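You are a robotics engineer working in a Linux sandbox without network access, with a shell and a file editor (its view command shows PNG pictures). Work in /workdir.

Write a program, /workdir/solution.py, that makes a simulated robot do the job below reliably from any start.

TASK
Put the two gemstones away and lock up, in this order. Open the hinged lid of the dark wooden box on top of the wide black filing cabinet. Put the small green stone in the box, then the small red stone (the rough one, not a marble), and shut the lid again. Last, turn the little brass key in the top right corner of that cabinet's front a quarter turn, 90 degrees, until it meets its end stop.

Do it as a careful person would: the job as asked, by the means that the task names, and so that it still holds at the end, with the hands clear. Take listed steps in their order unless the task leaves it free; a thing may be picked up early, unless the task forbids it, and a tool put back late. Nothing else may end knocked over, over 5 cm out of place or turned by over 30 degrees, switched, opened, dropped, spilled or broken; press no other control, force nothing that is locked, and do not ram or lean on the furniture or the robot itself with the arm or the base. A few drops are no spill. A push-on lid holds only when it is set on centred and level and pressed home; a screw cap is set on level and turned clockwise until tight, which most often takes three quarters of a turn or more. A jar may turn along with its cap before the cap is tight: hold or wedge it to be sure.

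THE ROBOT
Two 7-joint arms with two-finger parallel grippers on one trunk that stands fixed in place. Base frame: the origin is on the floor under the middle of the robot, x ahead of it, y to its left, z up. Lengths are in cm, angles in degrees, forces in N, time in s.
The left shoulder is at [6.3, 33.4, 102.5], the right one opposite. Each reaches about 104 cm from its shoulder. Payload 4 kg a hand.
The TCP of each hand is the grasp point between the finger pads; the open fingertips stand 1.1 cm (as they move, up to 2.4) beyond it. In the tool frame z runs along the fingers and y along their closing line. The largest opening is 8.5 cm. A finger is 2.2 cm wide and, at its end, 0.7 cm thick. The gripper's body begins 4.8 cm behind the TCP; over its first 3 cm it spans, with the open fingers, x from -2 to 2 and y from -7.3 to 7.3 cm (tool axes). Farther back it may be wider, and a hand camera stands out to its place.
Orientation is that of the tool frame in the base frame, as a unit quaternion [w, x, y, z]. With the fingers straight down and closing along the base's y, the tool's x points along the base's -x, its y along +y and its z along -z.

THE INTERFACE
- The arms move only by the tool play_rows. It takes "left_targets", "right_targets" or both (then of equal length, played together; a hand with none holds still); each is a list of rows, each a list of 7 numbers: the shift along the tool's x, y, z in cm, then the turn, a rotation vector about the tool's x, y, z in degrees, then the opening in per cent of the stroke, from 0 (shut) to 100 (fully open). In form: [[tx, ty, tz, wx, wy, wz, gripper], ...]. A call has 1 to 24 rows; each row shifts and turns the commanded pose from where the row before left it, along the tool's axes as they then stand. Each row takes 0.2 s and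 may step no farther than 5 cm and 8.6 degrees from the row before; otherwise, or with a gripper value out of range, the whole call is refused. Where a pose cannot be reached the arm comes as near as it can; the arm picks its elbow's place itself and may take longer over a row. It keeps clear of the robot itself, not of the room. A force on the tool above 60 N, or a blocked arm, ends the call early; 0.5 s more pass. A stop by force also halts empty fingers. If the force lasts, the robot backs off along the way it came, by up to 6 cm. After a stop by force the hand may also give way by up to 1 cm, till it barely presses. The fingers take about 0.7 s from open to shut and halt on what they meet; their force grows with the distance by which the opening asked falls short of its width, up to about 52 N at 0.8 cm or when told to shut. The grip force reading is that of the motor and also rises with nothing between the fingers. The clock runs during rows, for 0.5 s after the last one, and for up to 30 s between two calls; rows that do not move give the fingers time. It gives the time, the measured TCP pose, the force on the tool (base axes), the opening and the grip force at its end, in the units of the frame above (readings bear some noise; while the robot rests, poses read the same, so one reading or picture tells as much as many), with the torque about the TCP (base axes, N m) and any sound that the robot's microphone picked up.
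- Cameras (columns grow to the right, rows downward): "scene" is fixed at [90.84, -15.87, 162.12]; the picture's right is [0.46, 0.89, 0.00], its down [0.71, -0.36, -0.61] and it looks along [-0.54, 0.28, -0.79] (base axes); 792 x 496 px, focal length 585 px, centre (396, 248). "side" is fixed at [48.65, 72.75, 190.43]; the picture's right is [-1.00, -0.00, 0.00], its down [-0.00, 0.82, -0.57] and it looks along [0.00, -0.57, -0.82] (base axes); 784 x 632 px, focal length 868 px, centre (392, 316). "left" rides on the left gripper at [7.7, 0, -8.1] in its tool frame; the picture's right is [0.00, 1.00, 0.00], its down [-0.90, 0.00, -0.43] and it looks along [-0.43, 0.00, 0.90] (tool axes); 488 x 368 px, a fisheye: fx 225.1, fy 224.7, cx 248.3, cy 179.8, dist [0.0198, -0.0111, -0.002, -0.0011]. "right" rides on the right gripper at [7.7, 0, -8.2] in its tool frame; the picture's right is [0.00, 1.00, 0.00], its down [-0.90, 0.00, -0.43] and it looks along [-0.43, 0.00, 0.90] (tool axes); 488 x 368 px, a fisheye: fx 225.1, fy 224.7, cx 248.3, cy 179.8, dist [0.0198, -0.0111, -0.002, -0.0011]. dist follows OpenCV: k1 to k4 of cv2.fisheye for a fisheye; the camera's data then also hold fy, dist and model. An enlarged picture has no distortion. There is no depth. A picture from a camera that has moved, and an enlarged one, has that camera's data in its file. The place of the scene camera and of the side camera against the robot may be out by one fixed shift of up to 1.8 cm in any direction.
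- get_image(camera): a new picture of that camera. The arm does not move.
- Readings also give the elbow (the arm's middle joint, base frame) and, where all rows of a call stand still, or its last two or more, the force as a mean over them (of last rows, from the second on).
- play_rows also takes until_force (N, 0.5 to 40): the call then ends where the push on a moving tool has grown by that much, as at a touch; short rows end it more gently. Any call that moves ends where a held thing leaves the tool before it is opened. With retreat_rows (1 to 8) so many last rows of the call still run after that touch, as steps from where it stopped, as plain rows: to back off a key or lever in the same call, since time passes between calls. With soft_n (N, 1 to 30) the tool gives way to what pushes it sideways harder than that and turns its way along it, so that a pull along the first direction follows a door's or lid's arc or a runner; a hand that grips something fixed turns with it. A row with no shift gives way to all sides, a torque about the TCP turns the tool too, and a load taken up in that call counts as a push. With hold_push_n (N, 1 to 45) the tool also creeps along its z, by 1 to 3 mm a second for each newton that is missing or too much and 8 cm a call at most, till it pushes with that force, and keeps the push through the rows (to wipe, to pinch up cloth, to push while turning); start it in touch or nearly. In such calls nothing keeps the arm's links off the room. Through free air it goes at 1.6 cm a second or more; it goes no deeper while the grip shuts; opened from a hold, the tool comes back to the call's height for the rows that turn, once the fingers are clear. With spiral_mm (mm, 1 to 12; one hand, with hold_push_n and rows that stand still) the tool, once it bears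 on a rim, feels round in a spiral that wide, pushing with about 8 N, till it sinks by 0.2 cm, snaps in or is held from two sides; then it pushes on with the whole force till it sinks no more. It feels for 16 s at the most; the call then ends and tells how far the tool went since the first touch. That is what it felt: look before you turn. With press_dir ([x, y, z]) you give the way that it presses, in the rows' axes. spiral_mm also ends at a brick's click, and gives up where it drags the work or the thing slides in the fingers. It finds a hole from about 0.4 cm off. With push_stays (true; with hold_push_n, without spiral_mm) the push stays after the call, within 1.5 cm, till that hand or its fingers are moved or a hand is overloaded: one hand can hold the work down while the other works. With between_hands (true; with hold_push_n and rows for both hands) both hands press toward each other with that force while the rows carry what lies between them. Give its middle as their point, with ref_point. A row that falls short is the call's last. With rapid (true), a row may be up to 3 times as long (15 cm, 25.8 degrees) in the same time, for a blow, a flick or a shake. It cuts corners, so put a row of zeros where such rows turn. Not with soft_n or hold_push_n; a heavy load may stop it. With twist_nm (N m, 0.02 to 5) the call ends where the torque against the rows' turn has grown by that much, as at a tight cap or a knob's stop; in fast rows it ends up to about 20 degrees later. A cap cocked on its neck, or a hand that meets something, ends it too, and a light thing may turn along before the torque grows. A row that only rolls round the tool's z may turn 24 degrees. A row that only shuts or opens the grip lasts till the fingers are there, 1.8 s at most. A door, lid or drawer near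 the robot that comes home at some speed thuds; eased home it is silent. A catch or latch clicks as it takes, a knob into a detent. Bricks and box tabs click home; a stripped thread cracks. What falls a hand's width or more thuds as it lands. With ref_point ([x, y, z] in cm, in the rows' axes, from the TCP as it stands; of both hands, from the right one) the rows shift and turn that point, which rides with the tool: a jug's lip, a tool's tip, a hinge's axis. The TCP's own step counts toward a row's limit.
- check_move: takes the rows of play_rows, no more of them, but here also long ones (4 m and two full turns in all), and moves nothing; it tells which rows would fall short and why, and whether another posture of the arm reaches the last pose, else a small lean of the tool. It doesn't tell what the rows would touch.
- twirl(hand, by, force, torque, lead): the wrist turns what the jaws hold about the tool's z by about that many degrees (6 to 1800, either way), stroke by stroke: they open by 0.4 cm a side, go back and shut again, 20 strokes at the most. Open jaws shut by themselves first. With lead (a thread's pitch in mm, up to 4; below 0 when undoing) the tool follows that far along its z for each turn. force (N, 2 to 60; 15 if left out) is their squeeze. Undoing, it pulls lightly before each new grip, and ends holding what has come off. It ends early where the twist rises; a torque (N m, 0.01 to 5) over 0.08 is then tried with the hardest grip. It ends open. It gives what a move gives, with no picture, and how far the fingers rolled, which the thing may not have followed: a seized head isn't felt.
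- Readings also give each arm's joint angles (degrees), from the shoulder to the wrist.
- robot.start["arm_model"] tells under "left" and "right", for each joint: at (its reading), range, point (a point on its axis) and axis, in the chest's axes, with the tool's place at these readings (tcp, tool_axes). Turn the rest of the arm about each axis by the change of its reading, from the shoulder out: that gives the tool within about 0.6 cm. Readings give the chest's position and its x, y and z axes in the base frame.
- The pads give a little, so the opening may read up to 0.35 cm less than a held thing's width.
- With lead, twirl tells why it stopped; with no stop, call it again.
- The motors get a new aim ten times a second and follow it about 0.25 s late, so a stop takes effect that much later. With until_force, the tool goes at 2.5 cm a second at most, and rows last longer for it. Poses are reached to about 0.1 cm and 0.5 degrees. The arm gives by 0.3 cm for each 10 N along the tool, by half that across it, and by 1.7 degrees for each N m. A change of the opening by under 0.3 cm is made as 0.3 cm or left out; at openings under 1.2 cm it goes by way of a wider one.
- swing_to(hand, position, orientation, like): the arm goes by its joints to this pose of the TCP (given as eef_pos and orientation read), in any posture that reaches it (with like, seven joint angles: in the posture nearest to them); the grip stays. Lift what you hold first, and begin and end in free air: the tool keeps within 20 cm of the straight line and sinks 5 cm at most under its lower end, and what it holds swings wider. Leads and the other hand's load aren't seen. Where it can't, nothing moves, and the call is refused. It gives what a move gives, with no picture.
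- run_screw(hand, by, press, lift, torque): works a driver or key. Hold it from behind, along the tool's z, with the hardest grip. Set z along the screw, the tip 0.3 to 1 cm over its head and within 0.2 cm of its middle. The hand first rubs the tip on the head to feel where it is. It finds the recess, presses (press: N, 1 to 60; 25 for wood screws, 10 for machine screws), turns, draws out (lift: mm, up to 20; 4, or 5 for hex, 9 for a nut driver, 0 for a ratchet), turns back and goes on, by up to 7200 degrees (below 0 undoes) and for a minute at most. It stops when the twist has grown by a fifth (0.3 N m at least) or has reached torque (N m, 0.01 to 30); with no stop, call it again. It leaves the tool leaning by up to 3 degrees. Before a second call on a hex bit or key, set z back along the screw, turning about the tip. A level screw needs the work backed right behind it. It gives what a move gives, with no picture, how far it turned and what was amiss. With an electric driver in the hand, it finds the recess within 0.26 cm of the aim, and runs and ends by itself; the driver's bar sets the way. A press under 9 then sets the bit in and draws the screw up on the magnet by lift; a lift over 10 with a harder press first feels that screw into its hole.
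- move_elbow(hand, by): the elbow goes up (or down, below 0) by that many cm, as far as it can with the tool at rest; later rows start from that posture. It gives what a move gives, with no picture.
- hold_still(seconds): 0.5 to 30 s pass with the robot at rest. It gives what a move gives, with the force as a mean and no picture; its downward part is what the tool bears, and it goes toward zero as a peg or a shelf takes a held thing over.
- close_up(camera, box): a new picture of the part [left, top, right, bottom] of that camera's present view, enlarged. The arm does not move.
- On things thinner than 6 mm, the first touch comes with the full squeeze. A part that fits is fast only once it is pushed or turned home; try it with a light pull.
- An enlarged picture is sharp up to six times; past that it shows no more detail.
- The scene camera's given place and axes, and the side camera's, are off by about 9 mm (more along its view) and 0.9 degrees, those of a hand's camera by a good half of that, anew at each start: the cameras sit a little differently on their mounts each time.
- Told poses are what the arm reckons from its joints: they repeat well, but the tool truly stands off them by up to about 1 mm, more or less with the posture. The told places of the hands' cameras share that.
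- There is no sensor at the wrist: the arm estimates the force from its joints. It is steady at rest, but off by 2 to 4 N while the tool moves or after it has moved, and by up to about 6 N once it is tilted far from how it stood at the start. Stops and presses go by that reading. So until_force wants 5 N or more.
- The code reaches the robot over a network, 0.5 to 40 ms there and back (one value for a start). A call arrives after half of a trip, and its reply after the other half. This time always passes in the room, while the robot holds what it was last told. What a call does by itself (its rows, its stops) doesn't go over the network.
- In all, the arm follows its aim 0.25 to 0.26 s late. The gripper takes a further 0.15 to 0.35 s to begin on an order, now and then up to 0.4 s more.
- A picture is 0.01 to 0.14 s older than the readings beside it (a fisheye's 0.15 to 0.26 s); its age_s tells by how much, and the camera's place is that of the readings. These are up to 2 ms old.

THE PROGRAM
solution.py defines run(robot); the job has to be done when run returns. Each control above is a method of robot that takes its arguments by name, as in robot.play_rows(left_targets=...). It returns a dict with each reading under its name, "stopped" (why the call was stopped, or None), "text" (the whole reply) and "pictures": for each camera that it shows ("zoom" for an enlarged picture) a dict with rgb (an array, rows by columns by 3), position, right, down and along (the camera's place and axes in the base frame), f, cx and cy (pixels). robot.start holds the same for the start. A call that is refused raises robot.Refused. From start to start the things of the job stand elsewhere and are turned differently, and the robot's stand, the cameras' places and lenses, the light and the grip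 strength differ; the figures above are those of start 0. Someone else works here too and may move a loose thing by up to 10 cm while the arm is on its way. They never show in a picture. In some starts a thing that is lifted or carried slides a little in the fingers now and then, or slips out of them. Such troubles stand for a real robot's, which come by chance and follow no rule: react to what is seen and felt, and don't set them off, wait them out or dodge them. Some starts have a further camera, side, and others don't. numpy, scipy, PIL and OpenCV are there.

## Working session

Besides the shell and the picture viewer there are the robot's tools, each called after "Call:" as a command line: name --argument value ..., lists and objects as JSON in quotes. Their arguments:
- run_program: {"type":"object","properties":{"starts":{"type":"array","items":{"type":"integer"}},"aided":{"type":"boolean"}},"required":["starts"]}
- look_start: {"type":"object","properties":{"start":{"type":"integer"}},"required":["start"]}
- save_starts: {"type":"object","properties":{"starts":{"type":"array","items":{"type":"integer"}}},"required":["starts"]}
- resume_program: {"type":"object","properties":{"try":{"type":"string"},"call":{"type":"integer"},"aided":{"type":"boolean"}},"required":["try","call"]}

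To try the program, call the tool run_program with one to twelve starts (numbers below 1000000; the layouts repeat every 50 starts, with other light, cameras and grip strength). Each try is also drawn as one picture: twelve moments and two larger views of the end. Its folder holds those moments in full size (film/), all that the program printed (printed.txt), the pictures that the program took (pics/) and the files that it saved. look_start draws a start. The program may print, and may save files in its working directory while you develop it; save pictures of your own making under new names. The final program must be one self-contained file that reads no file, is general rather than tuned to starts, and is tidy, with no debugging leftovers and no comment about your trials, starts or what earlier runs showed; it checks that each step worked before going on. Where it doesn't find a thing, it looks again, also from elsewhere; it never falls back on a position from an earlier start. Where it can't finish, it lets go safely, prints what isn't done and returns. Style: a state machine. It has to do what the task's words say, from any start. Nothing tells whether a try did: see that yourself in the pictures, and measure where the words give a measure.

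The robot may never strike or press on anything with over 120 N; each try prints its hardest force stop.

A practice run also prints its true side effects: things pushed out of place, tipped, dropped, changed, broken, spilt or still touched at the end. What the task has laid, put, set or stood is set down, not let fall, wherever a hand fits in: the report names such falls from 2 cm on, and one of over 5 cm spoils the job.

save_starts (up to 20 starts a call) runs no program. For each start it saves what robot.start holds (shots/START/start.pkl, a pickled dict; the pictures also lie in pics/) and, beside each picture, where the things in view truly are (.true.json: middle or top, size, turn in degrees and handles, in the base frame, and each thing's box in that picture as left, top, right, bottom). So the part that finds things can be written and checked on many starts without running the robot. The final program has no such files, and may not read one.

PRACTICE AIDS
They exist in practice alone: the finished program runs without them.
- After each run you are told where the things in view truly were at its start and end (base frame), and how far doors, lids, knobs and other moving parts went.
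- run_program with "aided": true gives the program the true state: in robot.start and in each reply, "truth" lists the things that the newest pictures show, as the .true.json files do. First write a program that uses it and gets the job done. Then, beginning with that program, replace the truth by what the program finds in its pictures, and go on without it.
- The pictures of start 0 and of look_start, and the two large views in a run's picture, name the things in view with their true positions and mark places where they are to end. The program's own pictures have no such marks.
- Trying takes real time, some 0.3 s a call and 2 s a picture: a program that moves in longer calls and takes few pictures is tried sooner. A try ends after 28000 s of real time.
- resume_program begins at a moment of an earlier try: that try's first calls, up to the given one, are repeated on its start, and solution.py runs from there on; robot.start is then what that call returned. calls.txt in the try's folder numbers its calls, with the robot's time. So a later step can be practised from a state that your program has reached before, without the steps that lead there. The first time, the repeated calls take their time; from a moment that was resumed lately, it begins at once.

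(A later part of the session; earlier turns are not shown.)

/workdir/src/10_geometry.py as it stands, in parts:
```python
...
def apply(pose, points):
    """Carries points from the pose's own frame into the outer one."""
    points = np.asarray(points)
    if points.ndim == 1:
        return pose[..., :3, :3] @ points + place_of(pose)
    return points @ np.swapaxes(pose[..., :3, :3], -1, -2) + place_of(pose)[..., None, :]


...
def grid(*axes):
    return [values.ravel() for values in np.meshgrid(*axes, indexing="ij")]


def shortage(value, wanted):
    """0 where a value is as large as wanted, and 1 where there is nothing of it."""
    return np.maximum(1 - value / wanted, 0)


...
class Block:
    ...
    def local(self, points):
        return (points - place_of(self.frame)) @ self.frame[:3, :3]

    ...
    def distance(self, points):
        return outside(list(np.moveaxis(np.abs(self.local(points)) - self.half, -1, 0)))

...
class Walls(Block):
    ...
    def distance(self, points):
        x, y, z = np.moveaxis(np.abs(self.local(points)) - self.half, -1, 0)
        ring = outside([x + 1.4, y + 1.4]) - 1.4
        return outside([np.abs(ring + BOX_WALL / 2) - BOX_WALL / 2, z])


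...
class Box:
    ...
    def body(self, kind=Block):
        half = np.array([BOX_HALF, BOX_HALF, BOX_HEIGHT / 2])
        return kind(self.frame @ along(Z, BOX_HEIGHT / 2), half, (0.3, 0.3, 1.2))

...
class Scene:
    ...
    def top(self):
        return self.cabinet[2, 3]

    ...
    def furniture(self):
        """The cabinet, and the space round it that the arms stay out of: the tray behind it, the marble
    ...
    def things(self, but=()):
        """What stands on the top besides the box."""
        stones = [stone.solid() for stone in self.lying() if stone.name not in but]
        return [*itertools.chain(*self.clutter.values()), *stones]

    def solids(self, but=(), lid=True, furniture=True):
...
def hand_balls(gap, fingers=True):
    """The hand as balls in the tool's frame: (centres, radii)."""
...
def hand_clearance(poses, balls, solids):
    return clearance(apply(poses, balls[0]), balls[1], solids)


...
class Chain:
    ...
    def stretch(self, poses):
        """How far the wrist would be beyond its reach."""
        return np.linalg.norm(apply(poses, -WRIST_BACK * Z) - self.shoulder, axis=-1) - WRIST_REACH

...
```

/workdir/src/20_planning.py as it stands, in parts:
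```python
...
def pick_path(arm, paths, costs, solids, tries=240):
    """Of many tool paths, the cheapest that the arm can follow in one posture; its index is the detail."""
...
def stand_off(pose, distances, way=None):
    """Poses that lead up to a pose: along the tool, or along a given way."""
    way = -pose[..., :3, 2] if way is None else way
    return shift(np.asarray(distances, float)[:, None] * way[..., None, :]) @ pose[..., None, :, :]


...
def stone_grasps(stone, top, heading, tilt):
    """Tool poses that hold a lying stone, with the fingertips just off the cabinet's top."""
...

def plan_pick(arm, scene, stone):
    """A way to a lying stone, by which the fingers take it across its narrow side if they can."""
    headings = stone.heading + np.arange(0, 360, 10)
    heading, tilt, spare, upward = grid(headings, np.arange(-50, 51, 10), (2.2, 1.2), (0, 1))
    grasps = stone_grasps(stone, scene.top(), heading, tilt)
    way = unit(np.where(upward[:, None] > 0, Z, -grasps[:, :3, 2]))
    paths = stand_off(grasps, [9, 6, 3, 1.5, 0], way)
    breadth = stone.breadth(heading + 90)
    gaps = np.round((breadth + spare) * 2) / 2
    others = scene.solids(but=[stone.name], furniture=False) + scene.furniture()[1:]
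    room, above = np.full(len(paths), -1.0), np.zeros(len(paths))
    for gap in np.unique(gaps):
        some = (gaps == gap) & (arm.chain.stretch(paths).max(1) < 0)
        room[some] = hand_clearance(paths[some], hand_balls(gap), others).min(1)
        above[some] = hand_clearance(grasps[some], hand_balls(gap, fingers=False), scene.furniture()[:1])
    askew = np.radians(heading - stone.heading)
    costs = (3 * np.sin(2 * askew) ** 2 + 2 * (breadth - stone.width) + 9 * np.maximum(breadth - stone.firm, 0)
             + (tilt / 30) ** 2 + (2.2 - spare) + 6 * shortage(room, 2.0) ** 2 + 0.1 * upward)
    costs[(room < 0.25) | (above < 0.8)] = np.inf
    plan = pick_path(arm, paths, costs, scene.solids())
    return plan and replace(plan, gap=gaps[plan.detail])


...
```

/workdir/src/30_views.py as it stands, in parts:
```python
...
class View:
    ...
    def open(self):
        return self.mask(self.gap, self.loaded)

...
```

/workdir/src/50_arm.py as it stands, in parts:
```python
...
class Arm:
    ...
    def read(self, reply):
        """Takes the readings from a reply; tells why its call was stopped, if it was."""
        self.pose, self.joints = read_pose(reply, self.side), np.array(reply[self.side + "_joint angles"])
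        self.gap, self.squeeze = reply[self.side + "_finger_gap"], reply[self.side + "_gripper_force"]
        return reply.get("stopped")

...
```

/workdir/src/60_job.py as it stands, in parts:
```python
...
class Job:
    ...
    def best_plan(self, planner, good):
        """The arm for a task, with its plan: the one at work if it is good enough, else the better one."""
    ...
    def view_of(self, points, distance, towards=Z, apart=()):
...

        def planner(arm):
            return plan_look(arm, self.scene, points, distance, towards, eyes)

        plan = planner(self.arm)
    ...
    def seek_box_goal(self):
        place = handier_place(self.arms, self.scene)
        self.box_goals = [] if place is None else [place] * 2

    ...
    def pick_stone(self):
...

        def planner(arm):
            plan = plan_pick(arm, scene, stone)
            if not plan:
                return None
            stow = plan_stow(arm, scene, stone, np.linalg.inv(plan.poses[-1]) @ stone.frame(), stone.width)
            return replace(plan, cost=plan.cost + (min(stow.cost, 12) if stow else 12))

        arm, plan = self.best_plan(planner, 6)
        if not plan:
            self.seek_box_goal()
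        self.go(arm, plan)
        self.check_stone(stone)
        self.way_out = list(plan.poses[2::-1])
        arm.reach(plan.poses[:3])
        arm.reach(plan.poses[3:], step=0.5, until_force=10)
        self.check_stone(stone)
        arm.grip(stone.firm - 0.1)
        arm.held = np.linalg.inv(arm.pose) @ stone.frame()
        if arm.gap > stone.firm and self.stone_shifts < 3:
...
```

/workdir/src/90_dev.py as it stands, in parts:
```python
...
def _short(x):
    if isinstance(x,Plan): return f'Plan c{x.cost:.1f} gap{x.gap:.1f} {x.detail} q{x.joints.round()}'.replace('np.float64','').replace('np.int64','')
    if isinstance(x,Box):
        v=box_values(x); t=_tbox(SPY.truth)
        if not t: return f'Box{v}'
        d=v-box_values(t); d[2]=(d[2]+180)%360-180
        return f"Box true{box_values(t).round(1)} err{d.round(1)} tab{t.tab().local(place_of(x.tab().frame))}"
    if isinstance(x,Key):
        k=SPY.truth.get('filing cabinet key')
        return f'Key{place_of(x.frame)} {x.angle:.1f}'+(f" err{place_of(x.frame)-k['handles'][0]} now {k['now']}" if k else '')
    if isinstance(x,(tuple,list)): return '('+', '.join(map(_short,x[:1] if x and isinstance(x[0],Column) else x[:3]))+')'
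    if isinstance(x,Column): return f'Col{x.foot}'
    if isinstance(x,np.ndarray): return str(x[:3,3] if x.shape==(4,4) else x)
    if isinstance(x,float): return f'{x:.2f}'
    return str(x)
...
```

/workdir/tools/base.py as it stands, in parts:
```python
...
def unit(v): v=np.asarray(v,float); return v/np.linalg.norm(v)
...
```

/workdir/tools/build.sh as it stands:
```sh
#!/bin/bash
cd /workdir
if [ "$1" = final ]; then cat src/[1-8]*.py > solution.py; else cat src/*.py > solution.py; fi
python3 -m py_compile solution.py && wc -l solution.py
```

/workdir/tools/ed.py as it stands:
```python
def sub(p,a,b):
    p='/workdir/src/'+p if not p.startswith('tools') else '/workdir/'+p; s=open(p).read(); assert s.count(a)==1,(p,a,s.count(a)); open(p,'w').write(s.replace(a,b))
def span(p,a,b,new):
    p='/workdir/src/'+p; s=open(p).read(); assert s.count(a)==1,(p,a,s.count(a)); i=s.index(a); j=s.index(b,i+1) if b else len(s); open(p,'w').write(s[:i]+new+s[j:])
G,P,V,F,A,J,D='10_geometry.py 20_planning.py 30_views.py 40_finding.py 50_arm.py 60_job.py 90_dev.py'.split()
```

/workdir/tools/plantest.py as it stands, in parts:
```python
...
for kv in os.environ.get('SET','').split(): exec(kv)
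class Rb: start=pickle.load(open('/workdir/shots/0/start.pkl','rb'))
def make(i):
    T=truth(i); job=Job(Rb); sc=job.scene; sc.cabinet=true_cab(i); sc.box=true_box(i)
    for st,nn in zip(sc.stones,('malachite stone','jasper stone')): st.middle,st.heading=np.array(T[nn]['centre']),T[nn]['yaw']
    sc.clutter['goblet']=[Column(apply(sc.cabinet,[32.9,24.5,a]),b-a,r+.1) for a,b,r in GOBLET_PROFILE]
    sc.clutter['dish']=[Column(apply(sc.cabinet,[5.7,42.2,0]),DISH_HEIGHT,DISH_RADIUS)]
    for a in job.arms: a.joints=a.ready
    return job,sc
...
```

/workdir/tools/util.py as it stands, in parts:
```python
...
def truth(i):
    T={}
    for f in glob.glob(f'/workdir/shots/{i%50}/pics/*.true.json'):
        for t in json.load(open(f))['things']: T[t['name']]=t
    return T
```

View /workdir/view/a.jpg

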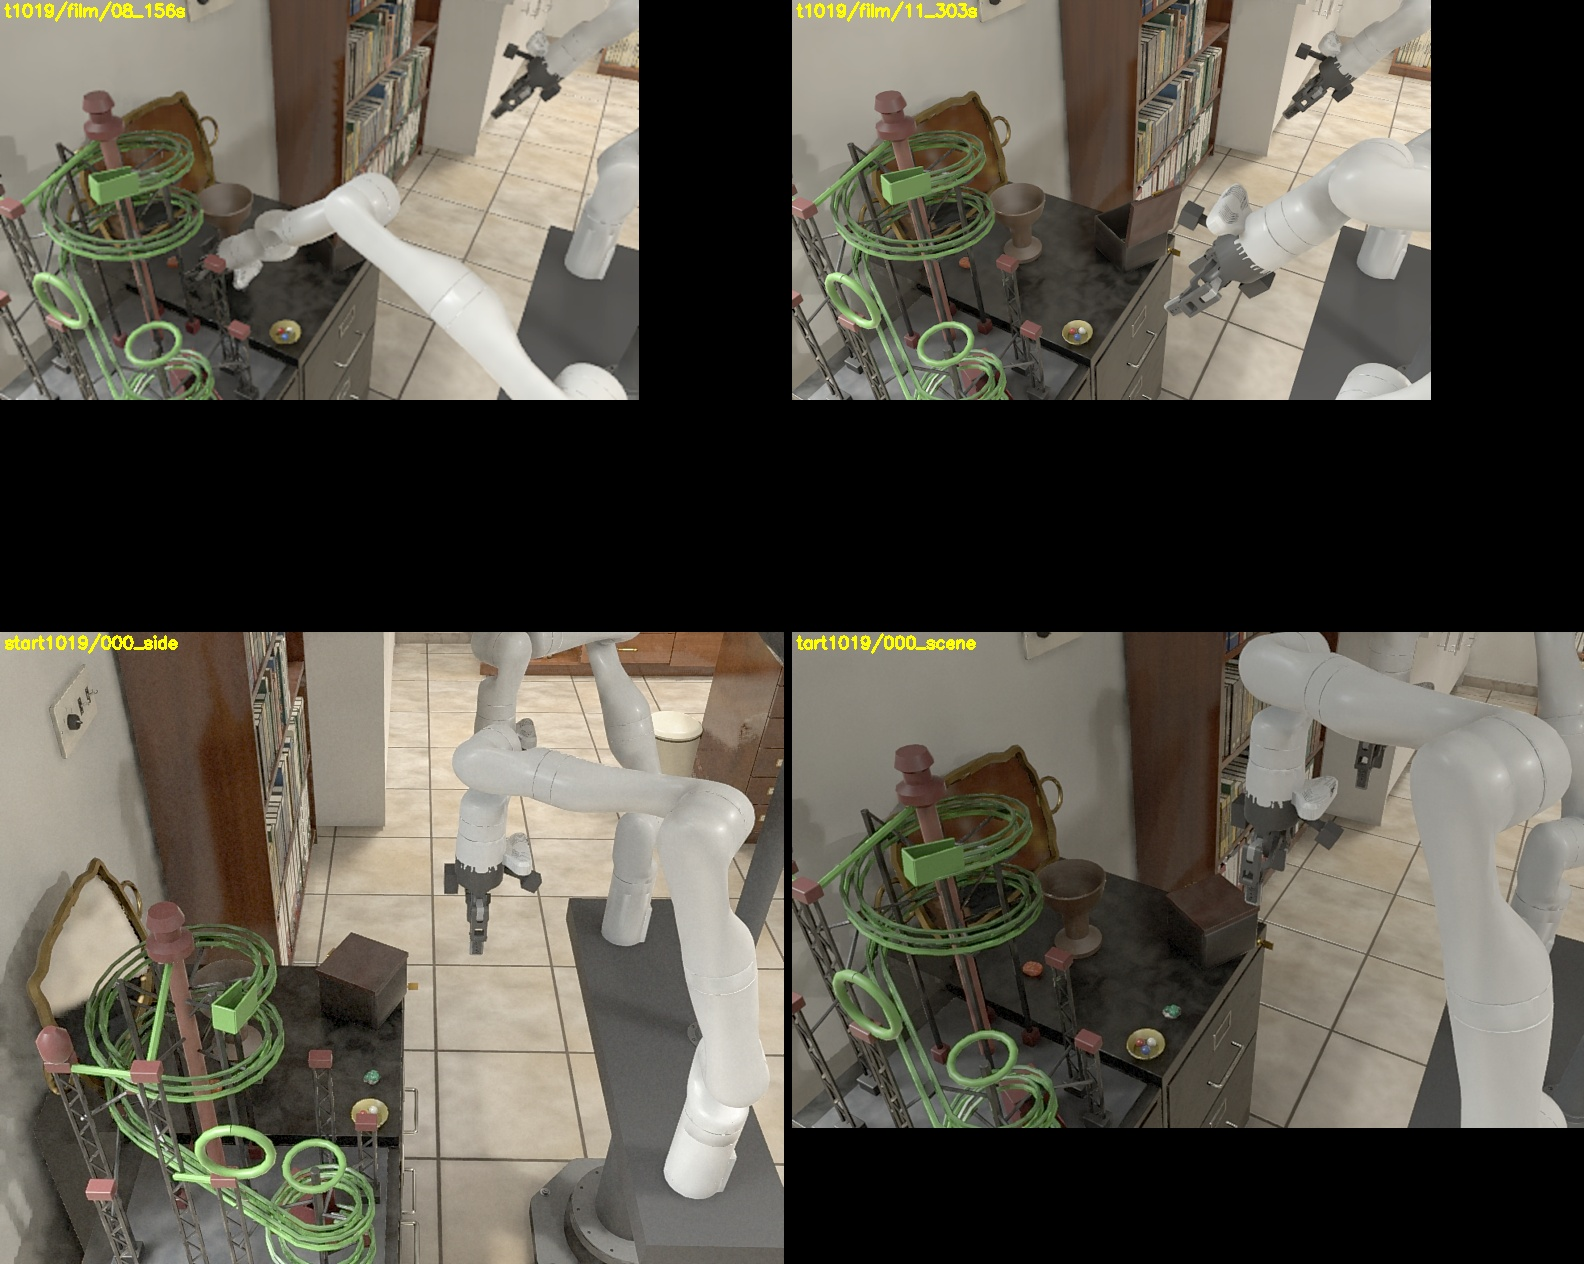

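```bash
cd /workdir && ls shots | tr '\n' ' '; cat > tools/movedpick.py <<'EOF'
exec(open('/workdir/tools/plantest.py').read().split("if __name__")[0])
def case(k):
    """layout k%40, stone (k//40)%2 moved by 4..10 cm"""
    rng=np.random.default_rng(5000+k); i=k%40; job,sc=make(i); n=(k//40)%2; st=sc.stones[n]
    sc.box=Box(sc.box.frame,97.)
    if n: sc.stones[0].middle=None
    for _ in range(500):
        a=rng.uniform(0,6.283); p=st.middle+rng.uniform(4,10)*np.array([np.cos(a),np.sin(a),0]); r=apply(np.linalg.inv(sc.cabinet),p)
        if r[0]>2 and 2<r[1]<45.5 and sc.box.body().distance(p)>3 and np.hypot(*(r[:2]-[32.9,24.5]))>9 and np.hypot(*(r[:2]-[5.7,42.2]))>6.5 and (n or np.linalg.norm(p-sc.stones[1].middle)>5): break
    st.middle=p; st.heading+=rng.uniform(-15,15)
    return job,sc,st
def test(k):
    job,sc,st=case(k); t=time.time()
    a,p=job.best_plan(lambda a:plan_pick(a,sc,st),9)
    rel=apply(np.linalg.inv(sc.cabinet),st.middle)
    return k,(p.cost if p else None),f'lay{k%40} {st.name} at{st.middle[:2].round()} h{st.heading%180:.0f} rel{rel[:2].round()} inbox{sc.box.body().local(st.middle)[:2].round()} gob{np.hypot(*(rel[:2]-[32.9,24.5])):.0f} {a and a.side} t{time.time()-t:.0f}'
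if __name__=='__main__':
    import multiprocessing as mp
    n=b=h=0
    for k,c,w in mp.Pool(2).imap(test,eval(sys.argv[1])):
        n+=1; b+=c is None; h+=c is not None and c>9
        if c is None or c>9: print(k,c and round(c,1),w,flush=True)
    print(n,'none',b,'hard',h)
EOF
export OMP_NUM_THREADS=1 OPENBLAS_NUM_THREADS=1; time timeout 560 python3 tools/movedpick.py 'range(240)'
```

```text
0 1 10 11 12 13 14 15 16 17 18 19 2 20 21 22 23 24 25 26 27 28 29 3 30 31 32 33 34 35 36 37 38 39 4 5 6 7 8 9 multiprocessing.pool.RemoteTraceback: 
"""
Traceback (most recent call last):
  File "/workdir/tools/movedpick.py", line 13, in test
    job,sc,st=case(k); t=time.time()
              ~~~~^^^
  File "/workdir/tools/movedpick.py", line 4, in case
    rng=np.random.default_rng(5000+k); i=k%40; job,sc=make(i); n=(k//40)%2; st=sc.stones[n]
                                                      ~~~~^^^
  File "<string>", line 5, in make
  File "/workdir/src/60_job.py", line 9, in __init__
    self.robot, self.troubles = robot, (Trouble, ValueError, robot.Refused)
                                                             ^^^^^^^^^^^^^
AttributeError: type object 'Rb' has no attribute 'Refused'
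"""

The above exception was the direct cause of the following exception:

Traceback (most recent call last):
  File "/workdir/tools/movedpick.py", line 20, in <module>
    for k,c,w in mp.Pool(2).imap(test,eval(sys.argv[1])):
                 ~~~~~~~~~~~~~~~^^^^^^^^^^^^^^^^^^^^^^^^
AttributeError: type object 'Rb' has no attribute 'Refused'

real	0m0.362s
user	0m0.273s
sys	0m0.063s
```

```bash
cd /workdir && sed -i "s/^class Rb: start=/class Rb: Refused=KeyError; start=/" tools/plantest.py; export OMP_NUM_THREADS=1 OPENBLAS_NUM_THREADS=1; time timeout 570 python3 tools/movedpick.py 'range(240)'
```

```text
59 None lay19 red at[99. 13.] h16 rel[43. 35.] inbox[19. 38.] gob15 None t0
72 None lay32 red at[95.  8.] h78 rel[44. 31.] inbox[-33.  13.] gob13 None t0
76 None lay36 red at[82. 13.] h31 rel[21. 31.] inbox[-11.   4.] gob13 None t0
142 10.6 lay22 red at[ 81. -10.] h124 rel[25.  8.] inbox[  9. -10.] gob19 right t0
222 None lay22 red at[77. -2.] h129 rel[21. 16.] inbox[10. -1.] gob14 None t0
228 11.5 lay28 red at[92. 11.] h71 rel[36. 34.] inbox[29. -5.] gob10 left t0
232 None lay32 red at[96. 19.] h74 rel[45. 42.] inbox[-43.   8.] gob21 None t0
236 None lay36 red at[75. 12.] h40 rel[14. 30.] inbox[-10.  -3.] gob20 None t0
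240 none 6 hard 2
real	0m30.563s
user	0m57.476s
sys	0m2.504s
```

Call:
save_starts --starts '[40,41,42,43,44,45,46,47,48,49]'

```text
shots/40: start.pkl, pics/000_scene.true.json, pics/000_right.true.json, pics/000_left.true.json, pics/000_side.true.json
shots/41: start.pkl, pics/000_scene.true.json, pics/000_right.true.json, pics/000_left.true.json, pics/000_side.true.json
shots/42: start.pkl, pics/000_scene.true.json, pics/000_right.true.json, pics/000_left.true.json, pics/000_side.true.json
shots/43: start.pkl, pics/000_scene.true.json, pics/000_right.true.json, pics/000_left.true.json, pics/000_side.true.json
shots/44: start.pkl, pics/000_scene.true.json, pics/000_right.true.json, pics/000_left.true.json, pics/000_side.true.json
shots/45: start.pkl, pics/000_scene.true.json, pics/000_right.true.json, pics/000_left.true.json, pics/000_side.true.json
shots/46: start.pkl, pics/000_scene.true.json, pics/000_right.true.json, pics/000_left.true.json, pics/000_side.true.json
shots/47: start.pkl, pics/000_scene.true.json, pics/000_right.true.json, pics/000_left.true.json, pics/000_side.true.json
shots/48: start.pkl, pics/000_scene.true.json, pics/000_right.true.json, pics/000_left.true.json, pics/000_side.true.json
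shots/49: start.pkl, pics/000_scene.true.json, pics/000_right.true.json, pics/000_left.true.json, pics/000_side.true.json
```

```bash
cd /workdir && export OMP_NUM_THREADS=1 OPENBLAS_NUM_THREADS=1; sed -i 's/i=k%40; job,sc=make(i); n=(k\/\/40)%2/i=k%50; job,sc=make(i); n=(k\/\/50)%2/; s/lay{k%40}/lay{k%50}/' tools/movedpick.py; time timeout 570 python3 tools/movedpick.py 'range(1500)' | tee /tmp/moved_old.txt | grep -v "^[0-9]* [0-9]" | sort -k3,4
```

```text
1500 none 18 hard 22
1469 None lay19 red at[102.  15.] h17 rel[46. 37.] inbox[21. 41.] gob18 None t0
269 None lay19 red at[102.  16.] h15 rel[45. 39.] inbox[20. 42.] gob19 None t0
369 None lay19 red at[98. 17.] h175 rel[42. 40.] inbox[16. 41.] gob18 None t0
569 None lay19 red at[96. 12.] h5 rel[40. 34.] inbox[17. 35.] gob12 None t0
769 None lay19 red at[97. 11.] h20 rel[41. 33.] inbox[19. 35.] gob12 None t0
1172 None lay22 red at[78. -3.] h138 rel[22. 15.] inbox[11. -2.] gob14 None t0
1272 None lay22 red at[79. -3.] h117 rel[23. 15.] inbox[12. -3.] gob13 None t0
172 None lay22 red at[75.  1.] h135 rel[19. 18.] inbox[10.  2.] gob15 None t0
678 None lay28 red at[96. 11.] h83 rel[40. 34.] inbox[30. -9.] gob12 None t0
78 None lay28 red at[98. 18.] h67 rel[41. 41.] inbox[ 37. -10.] gob18 None t0
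282 None lay32 red at[91. 12.] h73 rel[40. 34.] inbox[-34.   7.] gob12 None t0
582 None lay32 red at[93. 10.] h80 rel[42. 33.] inbox[-34.  10.] gob13 None t0
782 None lay32 red at[91.  9.] h82 rel[40. 32.] inbox[-32.   8.] gob10 None t0
82 None lay32 red at[92. 10.] h82 rel[41. 33.] inbox[-33.   8.] gob11 None t0
982 None lay32 red at[96. 10.] h79 rel[45. 33.] inbox[-35.  12.] gob15 None t0
1186 None lay36 red at[82. 13.] h34 rel[21. 31.] inbox[-12.   4.] gob14 None t0
286 None lay36 red at[81. 14.] h26 rel[20. 31.] inbox[-12.   3.] gob15 None t0
1056 None lay6 red at[72. 10.] h165 rel[21. 23.] inbox[ 4. 10.] gob12 None t0
real	3m0.584s
user	5m45.489s
sys	0m11.828s
```

```bash
cd /workdir && export OMP_NUM_THREADS=1 OPENBLAS_NUM_THREADS=1; cat > tools/why.py <<'EOF'
exec(open('/workdir/tools/movedpick.py').read().split("def test(k)")[0])
def why(k):
    job,scene,stone=case(k)
    if k==69: stone.middle=np.array([98.3,13.4,72.9]); stone.heading=truth(19)['jasper stone']['yaw']
    print(k,stone.middle,stone.heading%180)
    for arm in job.arms:
        headings = np.arange(0, 360, 5.)
        heading, tilt, spare, upward = grid(headings, np.arange(-50, 71, 5), (1.2,), (0, 1))
        grasps = stone_grasps(stone, scene.top(), heading, tilt)
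        way = unit(np.where(upward[:, None] > 0, Z, -grasps[:, :3, 2]))
        paths = stand_off(grasps, [9, 6, 3, 1.5, 0], way)
        breadth = stone.breadth(heading + 90)
        gaps = np.round((breadth + spare) * 2) / 2
        others = scene.solids(but=[stone.name], furniture=False) + scene.furniture()[1:]
        room, above = np.full(len(paths), -1.0), np.zeros(len(paths))
        st=arm.chain.stretch(paths).max(1)
        for gap in np.unique(gaps):
            some = (gaps == gap) & (st < 0)
            room[some] = hand_clearance(paths[some], hand_balls(gap), others).min(1)
            above[some] = hand_clearance(grasps[some], hand_balls(gap, fingers=False), scene.furniture()[:1])
        ok=(room>=.25)&(above>=.8)
        costs=np.where(ok,6*shortage(room,2)**2,np.inf)
        p=pick_path(arm,paths,costs,scene.solids())
        print('  ',arm.side,'inreach',(st<0).sum(),'free',ok.sum(),sorted({(int(h),int(t)) for h,t in zip(heading[ok],tilt[ok])})[:14],p and (round(p.cost,1),heading[p.detail],tilt[p.detail],room[p.detail].round(1)))
for k in [69,1469,269,369,569,769,678,78,282,582,782,82,982]: why(k)
EOF
python3 tools/why.py | sed 's/np.float64//g; s/np.int64//g'
```

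```text
69 [98.3 13.4 72.9] 8.0
   right inreach 0 free 0 [] None
   left inreach 180 free 8 [(0, 65), (345, 55), (350, 55), (350, 60), (350, 65), (355, 55), (355, 60), (355, 65)] ((2.9), (355.0), (65), (1.6))
1469 [101.74  14.61  72.9 ] 17.210476585893797
   right inreach 0 free 0 [] None
   left inreach 84 free 9 [(0, 60), (0, 65), (350, 60), (350, 65), (355, 55), (355, 60), (355, 65)] ((3.9), (355.0), (65), (2.1))
269 [101.52  16.12  72.9 ] 14.546596246270816
   right inreach 0 free 0 [] None
   left inreach 100 free 12 [(0, 55), (0, 60), (0, 65), (5, 60), (5, 65), (10, 60), (10, 65), (355, 55), (355, 60), (355, 65)] ((3.3), (0.0), (65), (2.4))
369 [97.78 17.14 72.9 ] 174.5542804727257
   right inreach 0 free 0 [] None
   left inreach 232 free 23 [(0, 50), (0, 55), (0, 60), (0, 65), (5, 50), (5, 55), (5, 60), (5, 65), (10, 55), (10, 60), (10, 65), (15, 65), (180, -50), (185, -50)] ((2.0), (10.0), (65), (1.9))
569 [95.91 11.55 72.9 ] 5.012336744131682
   right inreach 24 free 0 [] None
   left inreach 248 free 10 [(165, -50), (345, 50), (345, 55), (345, 60), (345, 65), (350, 55), (350, 60), (350, 65), (355, 60), (355, 65)] ((5.2), (350.0), (60), (0.9))
769 [97.16 10.59 72.9 ] 19.92931533592023
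   right inreach 14 free 0 [] None
   left inreach 194 free 5 [(340, 55), (340, 60), (345, 60), (345, 65), (350, 65)] ((6.7), (350.0), (65), (0.3))
678 [95.9  11.26 72.9 ] 83.20569282238688
   right inreach 26 free 0 [] None
   left inreach 242 free 5 [(345, 55), (345, 60), (345, 65), (350, 60), (350, 65)] ((5.8), (350.0), (60), (0.7))
78 [97.53 18.15 72.9 ] 66.69336217405368
   right inreach 0 free 0 [] None
   left inreach 242 free 28 [(0, 55), (0, 60), (0, 65), (5, 50), (5, 55), (5, 60), (5, 65), (10, 45), (10, 50), (10, 55), (10, 60), (10, 65), (15, 55), (15, 60)] ((2.0), (10.0), (65), (2.8))
282 [91.01 11.57 72.9 ] 73.02986588104665
   right inreach 118 free 0 [] None
   left inreach 452 free 10 [(165, -50), (345, 50), (345, 55), (345, 60), (345, 65), (350, 55), (350, 60), (350, 65), (355, 60), (355, 65)] ((4.8), (350.0), (60), (0.8))
582 [93.09 10.43 72.9 ] 80.4703517012351
   right inreach 86 free 0 [] None
   left inreach 352 free 4 [(340, 55), (340, 60), (345, 60), (345, 65)] None
782 [90.63  9.41 72.9 ] 82.05058509823134
   right inreach 166 free 0 [] None
   left inreach 444 free 1 [(340, 60)] None
82 [91.63 10.39 72.9 ] 82.16157786731426
   right inreach 122 free 0 [] None
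   left inreach 420 free 3 [(340, 55), (340, 60), (345, 60)] None
982 [95.83 10.4  72.9 ] 78.86480254732652
   right inreach 34 free 0 [] None
   left inreach 242 free 2 [(340, 60), (345, 65)] None
```

```bash
cd /workdir && python3 - <<'EOF'
exec(open('/workdir/tools/ed.py').read())
sub(P,'''def plan_pick(arm, scene, stone):
    """A way to a lying stone, by which the fingers take it across its narrow side if they can."""
    headings = stone.heading + np.arange(0, 360, 10)
    heading, tilt, spare, upward = grid(headings, np.arange(-50, 51, 10), (2.2, 1.2), (0, 1))
''','''def plan_pick(arm, scene, stone, thorough=False):
    """A way to a lying stone, by which the fingers take it across its narrow side if they can.

    A thorough search is finer, and also lays the hand nearly flat to reach in between things.
    """
    step, flattest = (5, 65) if thorough else (10, 50)
    headings = stone.heading + np.arange(0, 360, step)
    heading, tilt, spare, upward = grid(headings, np.arange(-50, flattest + 1, step), (2.2, 1.2), (0, 1))
''')
sub(J,'''        def planner(arm):
            plan = plan_pick(arm, scene, stone)
''','''        def planner(arm, thorough):
            plan = plan_pick(arm, scene, stone, thorough)
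''')
sub(J,'''        arm, plan = self.best_plan(planner, 6)
        if not plan:
            self.seek_box_goal()
''','''        for thorough in (False, True):
            arm, plan = self.best_plan(functools.partial(planner, thorough=thorough), 6)
            if plan:
                break
        else:
            self.seek_box_goal()
''')
EOF
grep -n "^def \|^class " src/40_finding.py src/30_views.py; sed -n '/^def track_box/,/^def find_goblet/p' src/40_finding.py; grep -n "TROUBLE" runs/0{19,20,21,22,23,25,27,28,29,30}_*/log.txt 2>/dev/null| cut -c1-140
```

```text
src/40_finding.py:7:def standing(values, height=CABINET_HEIGHT):
src/40_finding.py:13:def ramp(values, low, high):
src/40_finding.py:17:def disc(diameter):
src/40_finding.py:21:def opened(image, shape):
src/40_finding.py:25:def peaks(scores, count, apart):
src/40_finding.py:32:def carry(frames, edges):
src/40_finding.py:37:def in_sight(view, edges, blocks=()):
src/40_finding.py:41:def over_top(cabinet, height, step, rim=0.0):
src/40_finding.py:47:def find_cabinet(views):
src/40_finding.py:71:def box_from(values):
src/40_finding.py:75:def box_values(box):
src/40_finding.py:79:def box_evidence(views, values):
src/40_finding.py:98:def shown_edges(view, box):
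src/40_finding.py:109:def edge_pixels(view, parts, values, slip=(0, 0, 0)):
src/40_finding.py:115:def shows_tab(view, box):
src/40_finding.py:119:def tab_contrast(view, box, values):
src/40_finding.py:128:def colour_score(views, box):
src/40_finding.py:141:def fit_box(views, box, play):
src/40_finding.py:164:def fit_rough_box(views, guess):
src/40_finding.py:174:def nearby_boxes(views, box, play=1.5):
src/40_finding.py:200:def best_fit(fits):
src/40_finding.py:204:def track_box(views, box, earlier=(), angles=()):
src/40_finding.py:223:def likely_boxes(views, scene, angle):
src/40_finding.py:240:def find_box(views, scene, angles):
src/40_finding.py:248:def find_goblet(views, scene):
src/40_finding.py:268:def find_dish(views, scene):
src/40_finding.py:278:def colour_share(stone, tones, seen):
src/40_finding.py:283:def paleness(stone, tones, seen, step):
src/40_finding.py:290:def mottled_share(tones, seen, step):
src/40_finding.py:300:def best_spot(points, scores):
src/40_finding.py:306:def spot_stone(views, points, blocks, free, step, share):
src/40_finding.py:313:def spot_rock(views, stone, points, blocks, free, step):
src/40_finding.py:328:def find_stone(views, scene, stone):
src/40_finding.py:339:def find_stowed(views, box, stone):
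src/40_finding.py:349:def stone_outline(view, scene, stone):
src/40_finding.py:366:def measure_stone(view, scene, stone):
src/40_finding.py:378:def fit_key(views, key, play):
src/40_finding.py:399:def track_key(views, key):
src/40_finding.py:407:def find_key(views, cabinet):
src/30_views.py:4:class View:
src/30_views.py:86:def sample(image, pixels):
src/30_views.py:94:def blur(image, pixels):
src/30_views.py:98:def plane(frame, xs, ys, z=0.0):
src/30_views.py:104:def cross_cuts(pixels, offsets):
src/30_views.py:112:def edge_steps(image, pixels, width):
src/30_views.py:118:def snap_edges(image, pixels, reach):
src/30_views.py:132:def fit_edges(outlines, guess, spread, reaches, begin=None, contrast=0.12):
src/30_views.py:159:def pieces(ends, count):
src/30_views.py:166:def mount_pose(values):
src/30_views.py:171:def pad_outline(gap):
src/30_views.py:185:def fit_mount(shut, spread):
def track_box(views, box, earlier=(), angles=()):
    """The box, if it stands about as given, or with its lid near one of the angles.

    A fit that bears out the given place needs less evidence than one that moves the box.
    Unless it has been moved since, earlier views of it count too.
    """
    found, score = best_fit([fit_box(views, guess, 0.2) for guess in [box, *nearby_boxes(views, box)]]
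                            + [fit_rough_box(views, [*box_values(box)[:3], angle]) for angle in angles])
    as_given = np.linalg.norm(found.body().corners() - box.body().corners(), axis=1).max() < 0.8
    if score + 0.12 * as_given < (0.6 if found.angle else 0.7):
        return None
    if earlier:
        unmoved = best_fit(fit_box([*views, *earlier], guess, 0.2) for guess in (box, found))[0]
        tabs_apart = views[-1].across(*(place_of(each.tab().frame) for each in (found, unmoved)))
        if tabs_apart < 0.5 or fit_box(views, unmoved, 0.1)[1] > score - 0.12:
            return unmoved
    return found


def likely_boxes(views, scene, angle):
    """A few places and headings at which the lid would cover a patch of dark wood."""
    spots = over_top(scene.cabinet, 0, 1.5, rim=-3.0).reshape(-1, 3)
    spots = spots[clearance(spots[:, None] + Z, BOX_HALF - 1, scene.clutter.get("goblet", [])) > 0]
    index, headings = grid(np.arange(len(spots)), np.arange(0, 360 if angle else 90, 12.0))
    trials = np.column_stack([spots[index, :2], headings, np.full(len(index), angle)])
    across, sideways = grid(*[(-9, -5.5, 0, 5.5, 9)] * 2)
    beyond = np.maximum(abs(across), abs(sideways)) > 7
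    points = apply(box_from(trials).lid_frame() @ shift(LID_MIDDLE), np.stack([across, sideways, 0 * across], -1))
    wood = sum(ramp(view.at(view.soft_tones @ np.float32([0, 1, -1]) * view.open, points), 0, 0.08) for view in views)
    scores = wood[:, ~beyond].mean(1) - 0.6 * wood[:, beyond].mean(1)
    for _ in range(8):
        best = trials[scores.argmax()]
        scores[(np.abs((trials - best + 180) % 360 - 180) < [5, 5, 40, 1]).all(1)] = -9
        yield best


def find_box(views, scene, angles):
    """The box anywhere on the top, with its lid near one of these angles."""
    guesses = [guess for angle in angles for guess in likely_boxes(views, scene, angle)]
    guesses += [[*box_values(scene.box)[:3], angle] for angle in angles if scene.box]
    box, score = best_fit(fit_rough_box(views, guess) for guess in guesses)
    return box if score > (0.68 if box.angle else 0.78) else None


def find_goblet(views, scene):
runs/019_start24/log.txt:123: 170.7 #106 TROUBLE the red stone is not where it was
runs/019_start52/log.txt:147: 186.0 #120 TROUBLE the stone is not in the fingers
runs/019_start55/log.txt:129: 168.5 #107 TROUBLE the red stone is not where it was
runs/020_start22/log.txt:105: 125.0 #85 TROUBLE neither arm can get there
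runs/020_start33/log.txt:110: 139.0 #90 TROUBLE neither arm can get there
runs/020_start33/log.txt:200: 262.5 #168 TROUBLE the red stone is not where it was
runs/020_start84/log.txt:106: 134.3 #86 TROUBLE neither arm can get there
runs/020_start84/log.txt:186: 249.5 #154 TROUBLE neither arm can get there
runs/021_start57/log.txt:121: 162.7 #100 TROUBLE the right arm was stopped on its way (stopped (right hand): the held thing left the tool; t
runs/021_start60/log.txt:89: 141.4 #88 TROUBLE the green stone is not where it was
runs/021_start62/log.txt:73: 104.0 #63 TROUBLE the green stone is not where it was
runs/021_start63/log.txt:76: 105.7 #66 TROUBLE the green stone is not where it was
runs/022_start57/log.txt:116: 154.2 #98 TROUBLE the stone is not in the fingers
runs/022_start57/log.txt:156: 196.4 #125 TROUBLE the right arm was stopped on its way (stopped (right hand): the held thing left the tool; t
runs/022_start66/log.txt:43:  57.7 #37 TROUBLE the box is not where it was
runs/022_start66/log.txt:100: 139.5 #82 TROUBLE the green stone is not where it was
runs/022_start73/log.txt:77: 107.6 #67 TROUBLE the green stone is not where it was
runs/023_start81/log.txt:110: 149.3 #92 TROUBLE the red stone is not where it was
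runs/030_start1001/log.txt:198: 269.0 #173 TROUBLE the key stands 10 degrees short of its stop
runs/030_start1006/log.txt:122: 166.2 #104 TROUBLE the stone is not in the fingers
runs/030_start1006/log.txt:128: 168.3 #106 TROUBLE the right arm was stopped on its way (stopped (right hand): the held thing left the tool;
runs/030_start1006/log.txt:255: 356.5 #212 TROUBLE the key stands 62 degrees short of its stop
runs/030_start75/log.txt:78:  99.8 #65 TROUBLE the right arm was stopped on its way (stopped (right hand): the held thing left the tool; the
runs/030_start75/log.txt:111: 129.9 #88 TROUBLE the green stone is not where it was
runs/030_start75/log.txt:146: 165.0 #113 TROUBLE the green stone is not where it was
runs/030_start75/log.txt:228: 264.1 #172 TROUBLE the right arm was stopped on its way (stopped (right hand): the held thing left the tool; t
```

```bash
cd /workdir && sed -n 30,62p runs/022_start66/log.txt | cut -c1-220; sed -n '/^def box_evidence/,/^def best_fit/p' src/40_finding.py; sed -n '/^def fit_edges/,/^def pieces/p' src/30_views.py;  tools/build.sh
```

```text
  41.7 #27   plan_look r  Plan c1.9 gap0.0 1 q[ 15.  38. -12.  56.   3.  78.  25.] 0.1s 
  41.7 #27   plan_transit r  1 0.0s 
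  46.0 #28   .swing r [ 62.  -9. 104.] dq 0 
  47.1 #31   track_box  [7] Box true[ 66.4  -5.6 160.1   0. ] err[-0.   0.   0.1  0. ] tab[ 0.02 -0.03  0.  ] 0.6s score [1.12]
  47.1 #31 JUDGE_BOX
  47.1 #31   handier_place   None 2.0s 
  47.1 #31 OPEN_LID
  47.1 #31   plan_lid r  Plan c1.0 gap4.2 (Pinch(roll=0.0, lean=0, pitches=((88.0), (114.0)), pivot=(14.87, 0.0, 0.31), bite=(0.8, 0.55)), 97) q[82. 68. 16. 99. 80. 75. 16.] 0.3s 
  47.1 #31   plan_transit r  1 0.0s 
  52.7 #32   .swing r [ 54. -11.  86.] dq 0 
  55.4 #33   .swing r [49.  1. 87.] dq 0 
  56.7 #34   .rows r 1 g49 F [2.9, -3.9, 3.7] T [0.15, 0.73, 0.36] gap 4.24 0.0 
  57.7 #37   track_box  [8] None 1.9s score [0.66 0.89]
  57.7 #37 TROUBLE the box is not where it was
  57.7 #37 RECOVER
  60.7 #38 INSPECT
  60.7 #38   plan_look r  Plan c2.4 gap0.0 1 q[ 25.  37.  10.  57. -11.  79.  33.] 0.1s 
  60.7 #38   plan_transit r  1 0.0s 
  63.8 #39   .swing r [ 53. -13.  88.] dq 1 
  66.8 #40   .swing r [ 62.  -9. 104.] dq 0 
  68.7 #41   .rows r 1 g100 F [0.3, -0.6, -0.7] T [0.13, -0.02, 0.02] gap 8.53 0.1 
  69.7 #44   track_box  [9] Box true[ 66.4  -5.6 160.1   0. ] err[0.  0.  0.1 0. ] tab[-0.   -0.02  0.  ] 0.5s score [1.12]
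  69.7 #44 JUDGE_BOX
  69.7 #44   handier_place   None 1.6s 
  69.7 #44 OPEN_LID
  69.7 #44   plan_lid r  Plan c1.0 gap4.2 (Pinch(roll=0.0, lean=0, pitches=((88.0), (114.0)), pivot=(14.87, 0.0, 0.31), bite=(0.8, 0.55)), 97) q[82. 68. 16. 99. 80. 75. 16.] 0.3s 
  69.7 #44   plan_transit r  1 0.0s 
  75.2 #45   .swing r [ 53. -13.  88.] dq 0 
  78.2 #46   .swing r [49.  1. 87.] dq 0 
  79.5 #47   .rows r 1 g49 F [2.7, -3.9, 4.2] T [0.14, 0.62, 0.43] gap 4.24 0.1 
  80.6 #50   track_box  [10] Box true[ 66.4  -5.6 160.1   0. ] err[0.1 0.  0.1 0. ] tab[-0.06 -0.01  0.  ] 1.5s score [0.74 0.92]
  83.3 #51   .rows r 3 g49 F [2.4, -3.3, 4.7] T [0.13, 0.79, 0.36] gap 4.24 0.0 
  84.3 #53   track_box  [11] Box true[ 66.4  -5.6 160.1   0. ] err[0.1 0.  0.1 0. ] tab[-0.05 -0.02  0.  ] 2.8s score [0.74 0.88]
def box_evidence(views, values):
    """How much the pictures look like a box with each of these places, headings and lid angles."""
    boxes = box_from(values)
    lids = boxes.lid_frame() @ shift(LID_MIDDLE)
    square = np.array([[-1, -1, 1], [1, -1, 1], [1, 1, 1], [-1, 1, 1], [-1, -1, 1.0]])
    square = pieces(np.stack([square[:-1], square[1:]], 1), 2)
    edges = np.concatenate([carry(lids, square * LID_HALF), carry(lids, square[:6] * LID_HALF * [1, 1, -1]),
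                            carry(boxes.frame, square[:6] * [BOX_HALF, BOX_HALF, BOX_HEIGHT])], 1)
    wood = apply(lids, plane(np.eye(4), *[np.linspace(-5.5, 5.5, 4)] * 2).reshape(-1, 3))
    tabs = apply(boxes.lid_frame(), TAB_MIDDLE + 0.15 * X)
    total = 0
    for view in views:
        steps = edge_steps(view.soft_tones, view.project(edges), 2.5 if view.lens is not None else 7)
        total = (total + 2 * (np.tanh(steps / 0.15) * view.sees(edges.mean(-2))).mean(-1)
                 + (np.tanh((view.at(view.soft_tones[..., RED], wood) - 0.03) / 0.08) * view.sees(wood)).mean(-1)
                 + 0.7 * ramp(view.at(view.soft_tones[..., YELLOW], tabs), 0.04, 0.2) * view.sees(tabs))
    return total / len(views)


def shown_edges(view, box):
    """The edges of the body, the lid and the tab that a view shows, each in its block's frame."""
    solid = [block.grown(-0.04 - 0.6 * max(block.rounding)) for block in box.blocks()]
    parts = [pieces(block.edges(view.eye, outline_only=count == 1), count)
             for block, count in zip(box.blocks(), (4, 7, 1))]
    if box.angle > 20:
        inner = pieces([[(BOX_HALF - BOX_WALL, y, BOX_HEIGHT / 2) for y in (-5.4, 5.4)]], 4)
        parts[0] = np.concatenate([parts[0], *carry(spin(Z, np.arange(0, 360, 90.0)), inner)])
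    return [edges[in_sight(view, carry(block.frame, edges), solid)] for block, edges in zip(box.blocks(), parts)]


def edge_pixels(view, parts, values, slip=(0, 0, 0)):
    """Where the edges lie in a view whose camera stands off its told place by slip."""
    edges = [carry(block.frame, edges) for block, edges in zip(box_from(values).blocks(), parts)]
    return view.project(np.concatenate(edges, -3), view.pose @ shift(slip))


def shows_tab(view, box):
    return view.sees(apply(box.tab().frame, np.outer([-1, 0, 1], Y)), [box.body(), box.lid()]).all()


def tab_contrast(view, box, values):
    """By how much a tab placed by the values is yellower than what lies round it, if the view shows the box's tab."""
    inner = np.outer([-1, 0, 1], Y)
    outer = pieces(box.tab().grown(0.35).edges(view.eye, outline_only=True), 2).mean(1)
    frames, yellow = box_from(values).tab().frame, view.tones[..., YELLOW]
    contrast = view.at(yellow, apply(frames, inner)).mean(-1) - view.at(yellow, apply(frames, outer)).mean(-1)
    return contrast * shows_tab(view, box)


def colour_score(views, box):
    """How well the colours suit a box: a brass tab on a lid of even, reddish wood."""
    lid, wood = box.lid(), []
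    for view in views:
        points = plane(lid.frame, *[np.linspace(-6.3, 6.3, 7)] * 2, 0.8 * np.sign(lid.local(view.eye)[2]))
        tones = view.at(view.soft_tones, points)[view.sees(points, [box.body().grown(-0.3)])]
        if len(tones) > 7:
            even = np.linalg.norm(tones - np.median(tones, 0), axis=1) < 0.2
            wood.append(np.mean(even * ramp(tones[:, RED] - tones[:, YELLOW], 0, 0.05)))
    brass = [ramp(tab_contrast(view, box, box_values(box)), 0.03, 0.2) for view in views if shows_tab(view, box)]
    return 0.15 * max(brass, default=0.5) + 0.2 * np.mean(wood or 0.5)


def fit_box(views, box, play):
    """Refines a box by the edges of its body, lid and tab; also gives a score, about 1 for a good fit.

    Each camera may stand a little off its told place, the more so the farther it is from the tab.
    """
    def pixels(k, parts, values):
        return edge_pixels(views[k], parts, values[:4], values[4 + 3 * k:7 + 3 * k])

    def outlines(values):
        shown = [shown_edges(view, box_from(values)) for view in views]
        return [(views[k].tones, functools.partial(pixels, k, [body, lid, np.tile(tab, (3, 1, 1))]))
                for k, (body, lid, tab) in enumerate(shown)]

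    tab = place_of(box.tab().frame)
    slips = [0.002 * np.linalg.norm(view.eye - tab) * (X + Y) + 0.1 * Z for view in views]
    reaches = np.geomspace(max(3, play * max(view.scale(tab) for view in views)), 1.5, 3)
    values, agreeing = fit_edges(outlines, np.pad(box_values(box), (0, 3 * len(views))),
                                 np.concatenate([[0.5, 0.5, 2.0, 3.0 if box.angle else 1e-3], *slips]), reaches)
    found = Box(standing(values), values[3] if box.angle else 0.0)
    possible = not box.angle or LID_STAYS[0] < found.angle < LID_STAYS[1]
    return found, possible * (agreeing + colour_score(views, found))


def fit_rough_box(views, guess):
    """As fit_box, from values that may be out by a few cm, and by quarter turns if the lid is shut."""
    def rate(values):
        return -box_evidence(views, values)

    values = refine(rate, guess, [1, 1, 5, 8 * (guess[3] > 0)], rounds=5, count=60)[0][0]
    turns = values + np.outer([0] if guess[3] else [0, 90, 180, 270], [0, 0, 1, 0])
    return fit_box(views, box_from(turns[rate(turns).argmin()]), 0.5)


def nearby_boxes(views, box, play=1.5):
    """Places near a box's that suit the views: first its tab is placed, then the box is swung about the tab."""
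    shown = [shown_edges(view, box) for view in views]

    def rate(values, parts):
        total = 0
        for view, edges in zip(views, shown):
            total = total + np.tanh(tab_contrast(view, box, values) / 0.15)
            edges = [some if wanted else some[:0] for some, wanted in zip(edges, parts)]
            if sum(map(len, edges)):
                width = max(1.5, 0.15 * view.scale(place_of(box.tab().frame)))
                contrasts = edge_steps(view.tones, edge_pixels(view, edges, values), width)
                total = total + 2 * np.tanh(contrasts / 0.15).mean(-1)
        return total

    steps = np.linspace(-play, play, 25)
    moved = box_values(box) + np.stack(grid(steps, steps, [0], [0]), -1)
    astray = np.linalg.norm(moved - box_values(box), axis=1) / play
    scores = rate(moved, (False, True, True)) - 0.15 * len(views) * astray
    for row, column in peaks(scores.reshape(25, 25) + 9, 3, 3):
        values = moved[25 * row + column]
        swung = values + np.stack(grid([0], [0], np.arange(-6, 7), np.arange(-9, 10) if box.angle else [0]), -1)
        swung[:, :2] += (place_of(box_from(values).tab().frame) - place_of(box_from(swung).tab().frame))[:, :2]
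        yield box_from(swung[rate(swung, (True, True, True)).argmax()])


def best_fit(fits):
def fit_edges(outlines, guess, spread, reaches, begin=None, contrast=0.12):
    """Fits a model's edges to those in the pictures; returns its values and the share of edges that agree.

    outlines(values) lists, for each picture, its image and a function from values to the edges' end pixels.
    """
    guess = np.array(guess, float)
    values = guess if begin is None else begin
    for reach in reaches:
        marks = [(pixels, *snap_edges(image, pixels(values), reach)) for image, pixels in outlines(values)
                 if len(pixels(values))]
        if not marks:
            return values, 0.0
        weights = np.tanh(np.concatenate([mark[3] for mark in marks]) / contrast) ** 2

        def misses(trial):
            return np.concatenate([(normal * pixels(trial).mean(1)).sum(-1) - level
                                   for pixels, normal, level, _ in marks])

        def residuals(trial):
            miss = misses(trial)
            return np.concatenate([weights * miss / 0.6 / np.hypot(1, miss / (0.35 * reach + 0.2)) ** 0.85,
                                   (trial - guess) / spread])

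        values = least_squares(residuals, values, x_scale=spread, max_nfev=25).x
    return values, float(np.mean(weights * (np.abs(misses(values)) < 1.0)))


def pieces(ends, count):
2317 solution.py
```

Call:
run_program --starts '[1019,1016]' --aided true

```text
start 1019: the program ran to its end; ended at 298 s after 184 calls; force stops 0; side effects: none; picture: runs/033_start1019/film.png
truly, at the start (base frame, cm): keepsake box lid middle [64.1, -11.5, 82.8], turned to -0.0 degrees (shut 0.0, open 100.0); malachite stone middle [61.4, 10.5, 72.9], turned 42.0 degrees; keepsake box middle [64.1, -11.5, 77.0], turned 62.0 degrees; jasper stone middle [91.9, 13.7, 72.9], turned 8.0 degrees; filing cabinet key middle [53.9, -18.5, 70.1], turned to -0.0 degrees (shut 0.0, open 90.0); marble middle [60.9, 19.0, 73.2], turned 0.0 degrees; marble middle [60.9, 21.0, 73.2], turned 0.0 degrees; marble middle [62.7, 20.0, 73.2], turned 0.0 degrees; small dish middle [61.5, 20.0, 72.9], turned 0.0 degrees
truly, at the end (base frame, cm): keepsake box lid middle [64.0, -11.7, 82.8], turned to -0.0 degrees (shut 0.0, open 100.0); malachite stone middle [66.9, -11.3, 73.8], turned 10.0 degrees; keepsake box middle [64.0, -11.7, 77.0], turned 62.0 degrees; jasper stone middle [65.0, -16.9, 73.8], turned 120.0 degrees; filing cabinet key middle [53.9, -18.5, 70.1], turned to 90.0 degrees (shut 0.0, open 90.0)
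truly, parts that move: keepsake box lid turns from 0 (shut) to 100 (open) degrees: -0 at the start, -0 to 98.2 on the way, -0 at the end; filing cabinet key turns from 0 (shut) to 90 (open) degrees: -0 at the start, -0 to 90 on the way, 90 at the end; wide filing cabinet upper drawer slides from 0 (shut) to 496 (open) mm: 0 at the start, 0 to 0 on the way, 0 at the end; narrow filing cabinet top drawer slides from 0 (shut) to 368 (open) mm: 0 at the start, 0 to 0 on the way, 0 at the end
Done.

start 1016: the program ran to its end; ended at 375 s after 222 calls; force stops 0; side effects: none; picture: runs/033_start1016/film.png
truly, at the start (base frame, cm): keepsake box lid middle [66.4, -5.6, 82.8], turned to -0.0 degrees (shut 0.0, open 100.0); malachite stone middle [75.3, 25.7, 72.9], turned 110.0 degrees; keepsake box middle [66.4, -5.6, 77.0], turned -110.0 degrees; jasper stone middle [73.1, 7.4, 72.9], turned 41.0 degrees; filing cabinet key middle [53.9, -8.5, 70.1], turned to -0.0 degrees (shut 0.0, open 90.0)
truly, at the end (base frame, cm): keepsake box lid middle [67.6, -6.4, 82.8], turned to -0.0 degrees (shut 0.0, open 100.0); malachite stone middle [70.9, -3.9, 73.8], turned -144.0 degrees; keepsake box middle [67.7, -6.4, 77.0], turned -111.0 degrees; jasper stone middle [67.8, -7.5, 73.6], turned 120.0 degrees; filing cabinet key middle [53.9, -8.5, 70.1], turned to 90.0 degrees (shut 0.0, open 90.0)
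truly, parts that move: keepsake box lid turns from 0 (shut) to 100 (open) degrees: -0 at the start, -0 to 93 on the way, -0 at the end; filing cabinet key turns from 0 (shut) to 90 (open) degrees: -0 at the start, -0 to 90 on the way, 90 at the end; wide filing cabinet upper drawer slides from 0 (shut) to 496 (open) mm: 0 at the start, 0 to 0 on the way, 0 at the end; narrow filing cabinet top drawer slides from 0 (shut) to 368 (open) mm: 0 at the start, 0 to 0 on the way, 0 at the end
open_lid: the box is not where it was
open_lid: the box is not where it was
Done.
```

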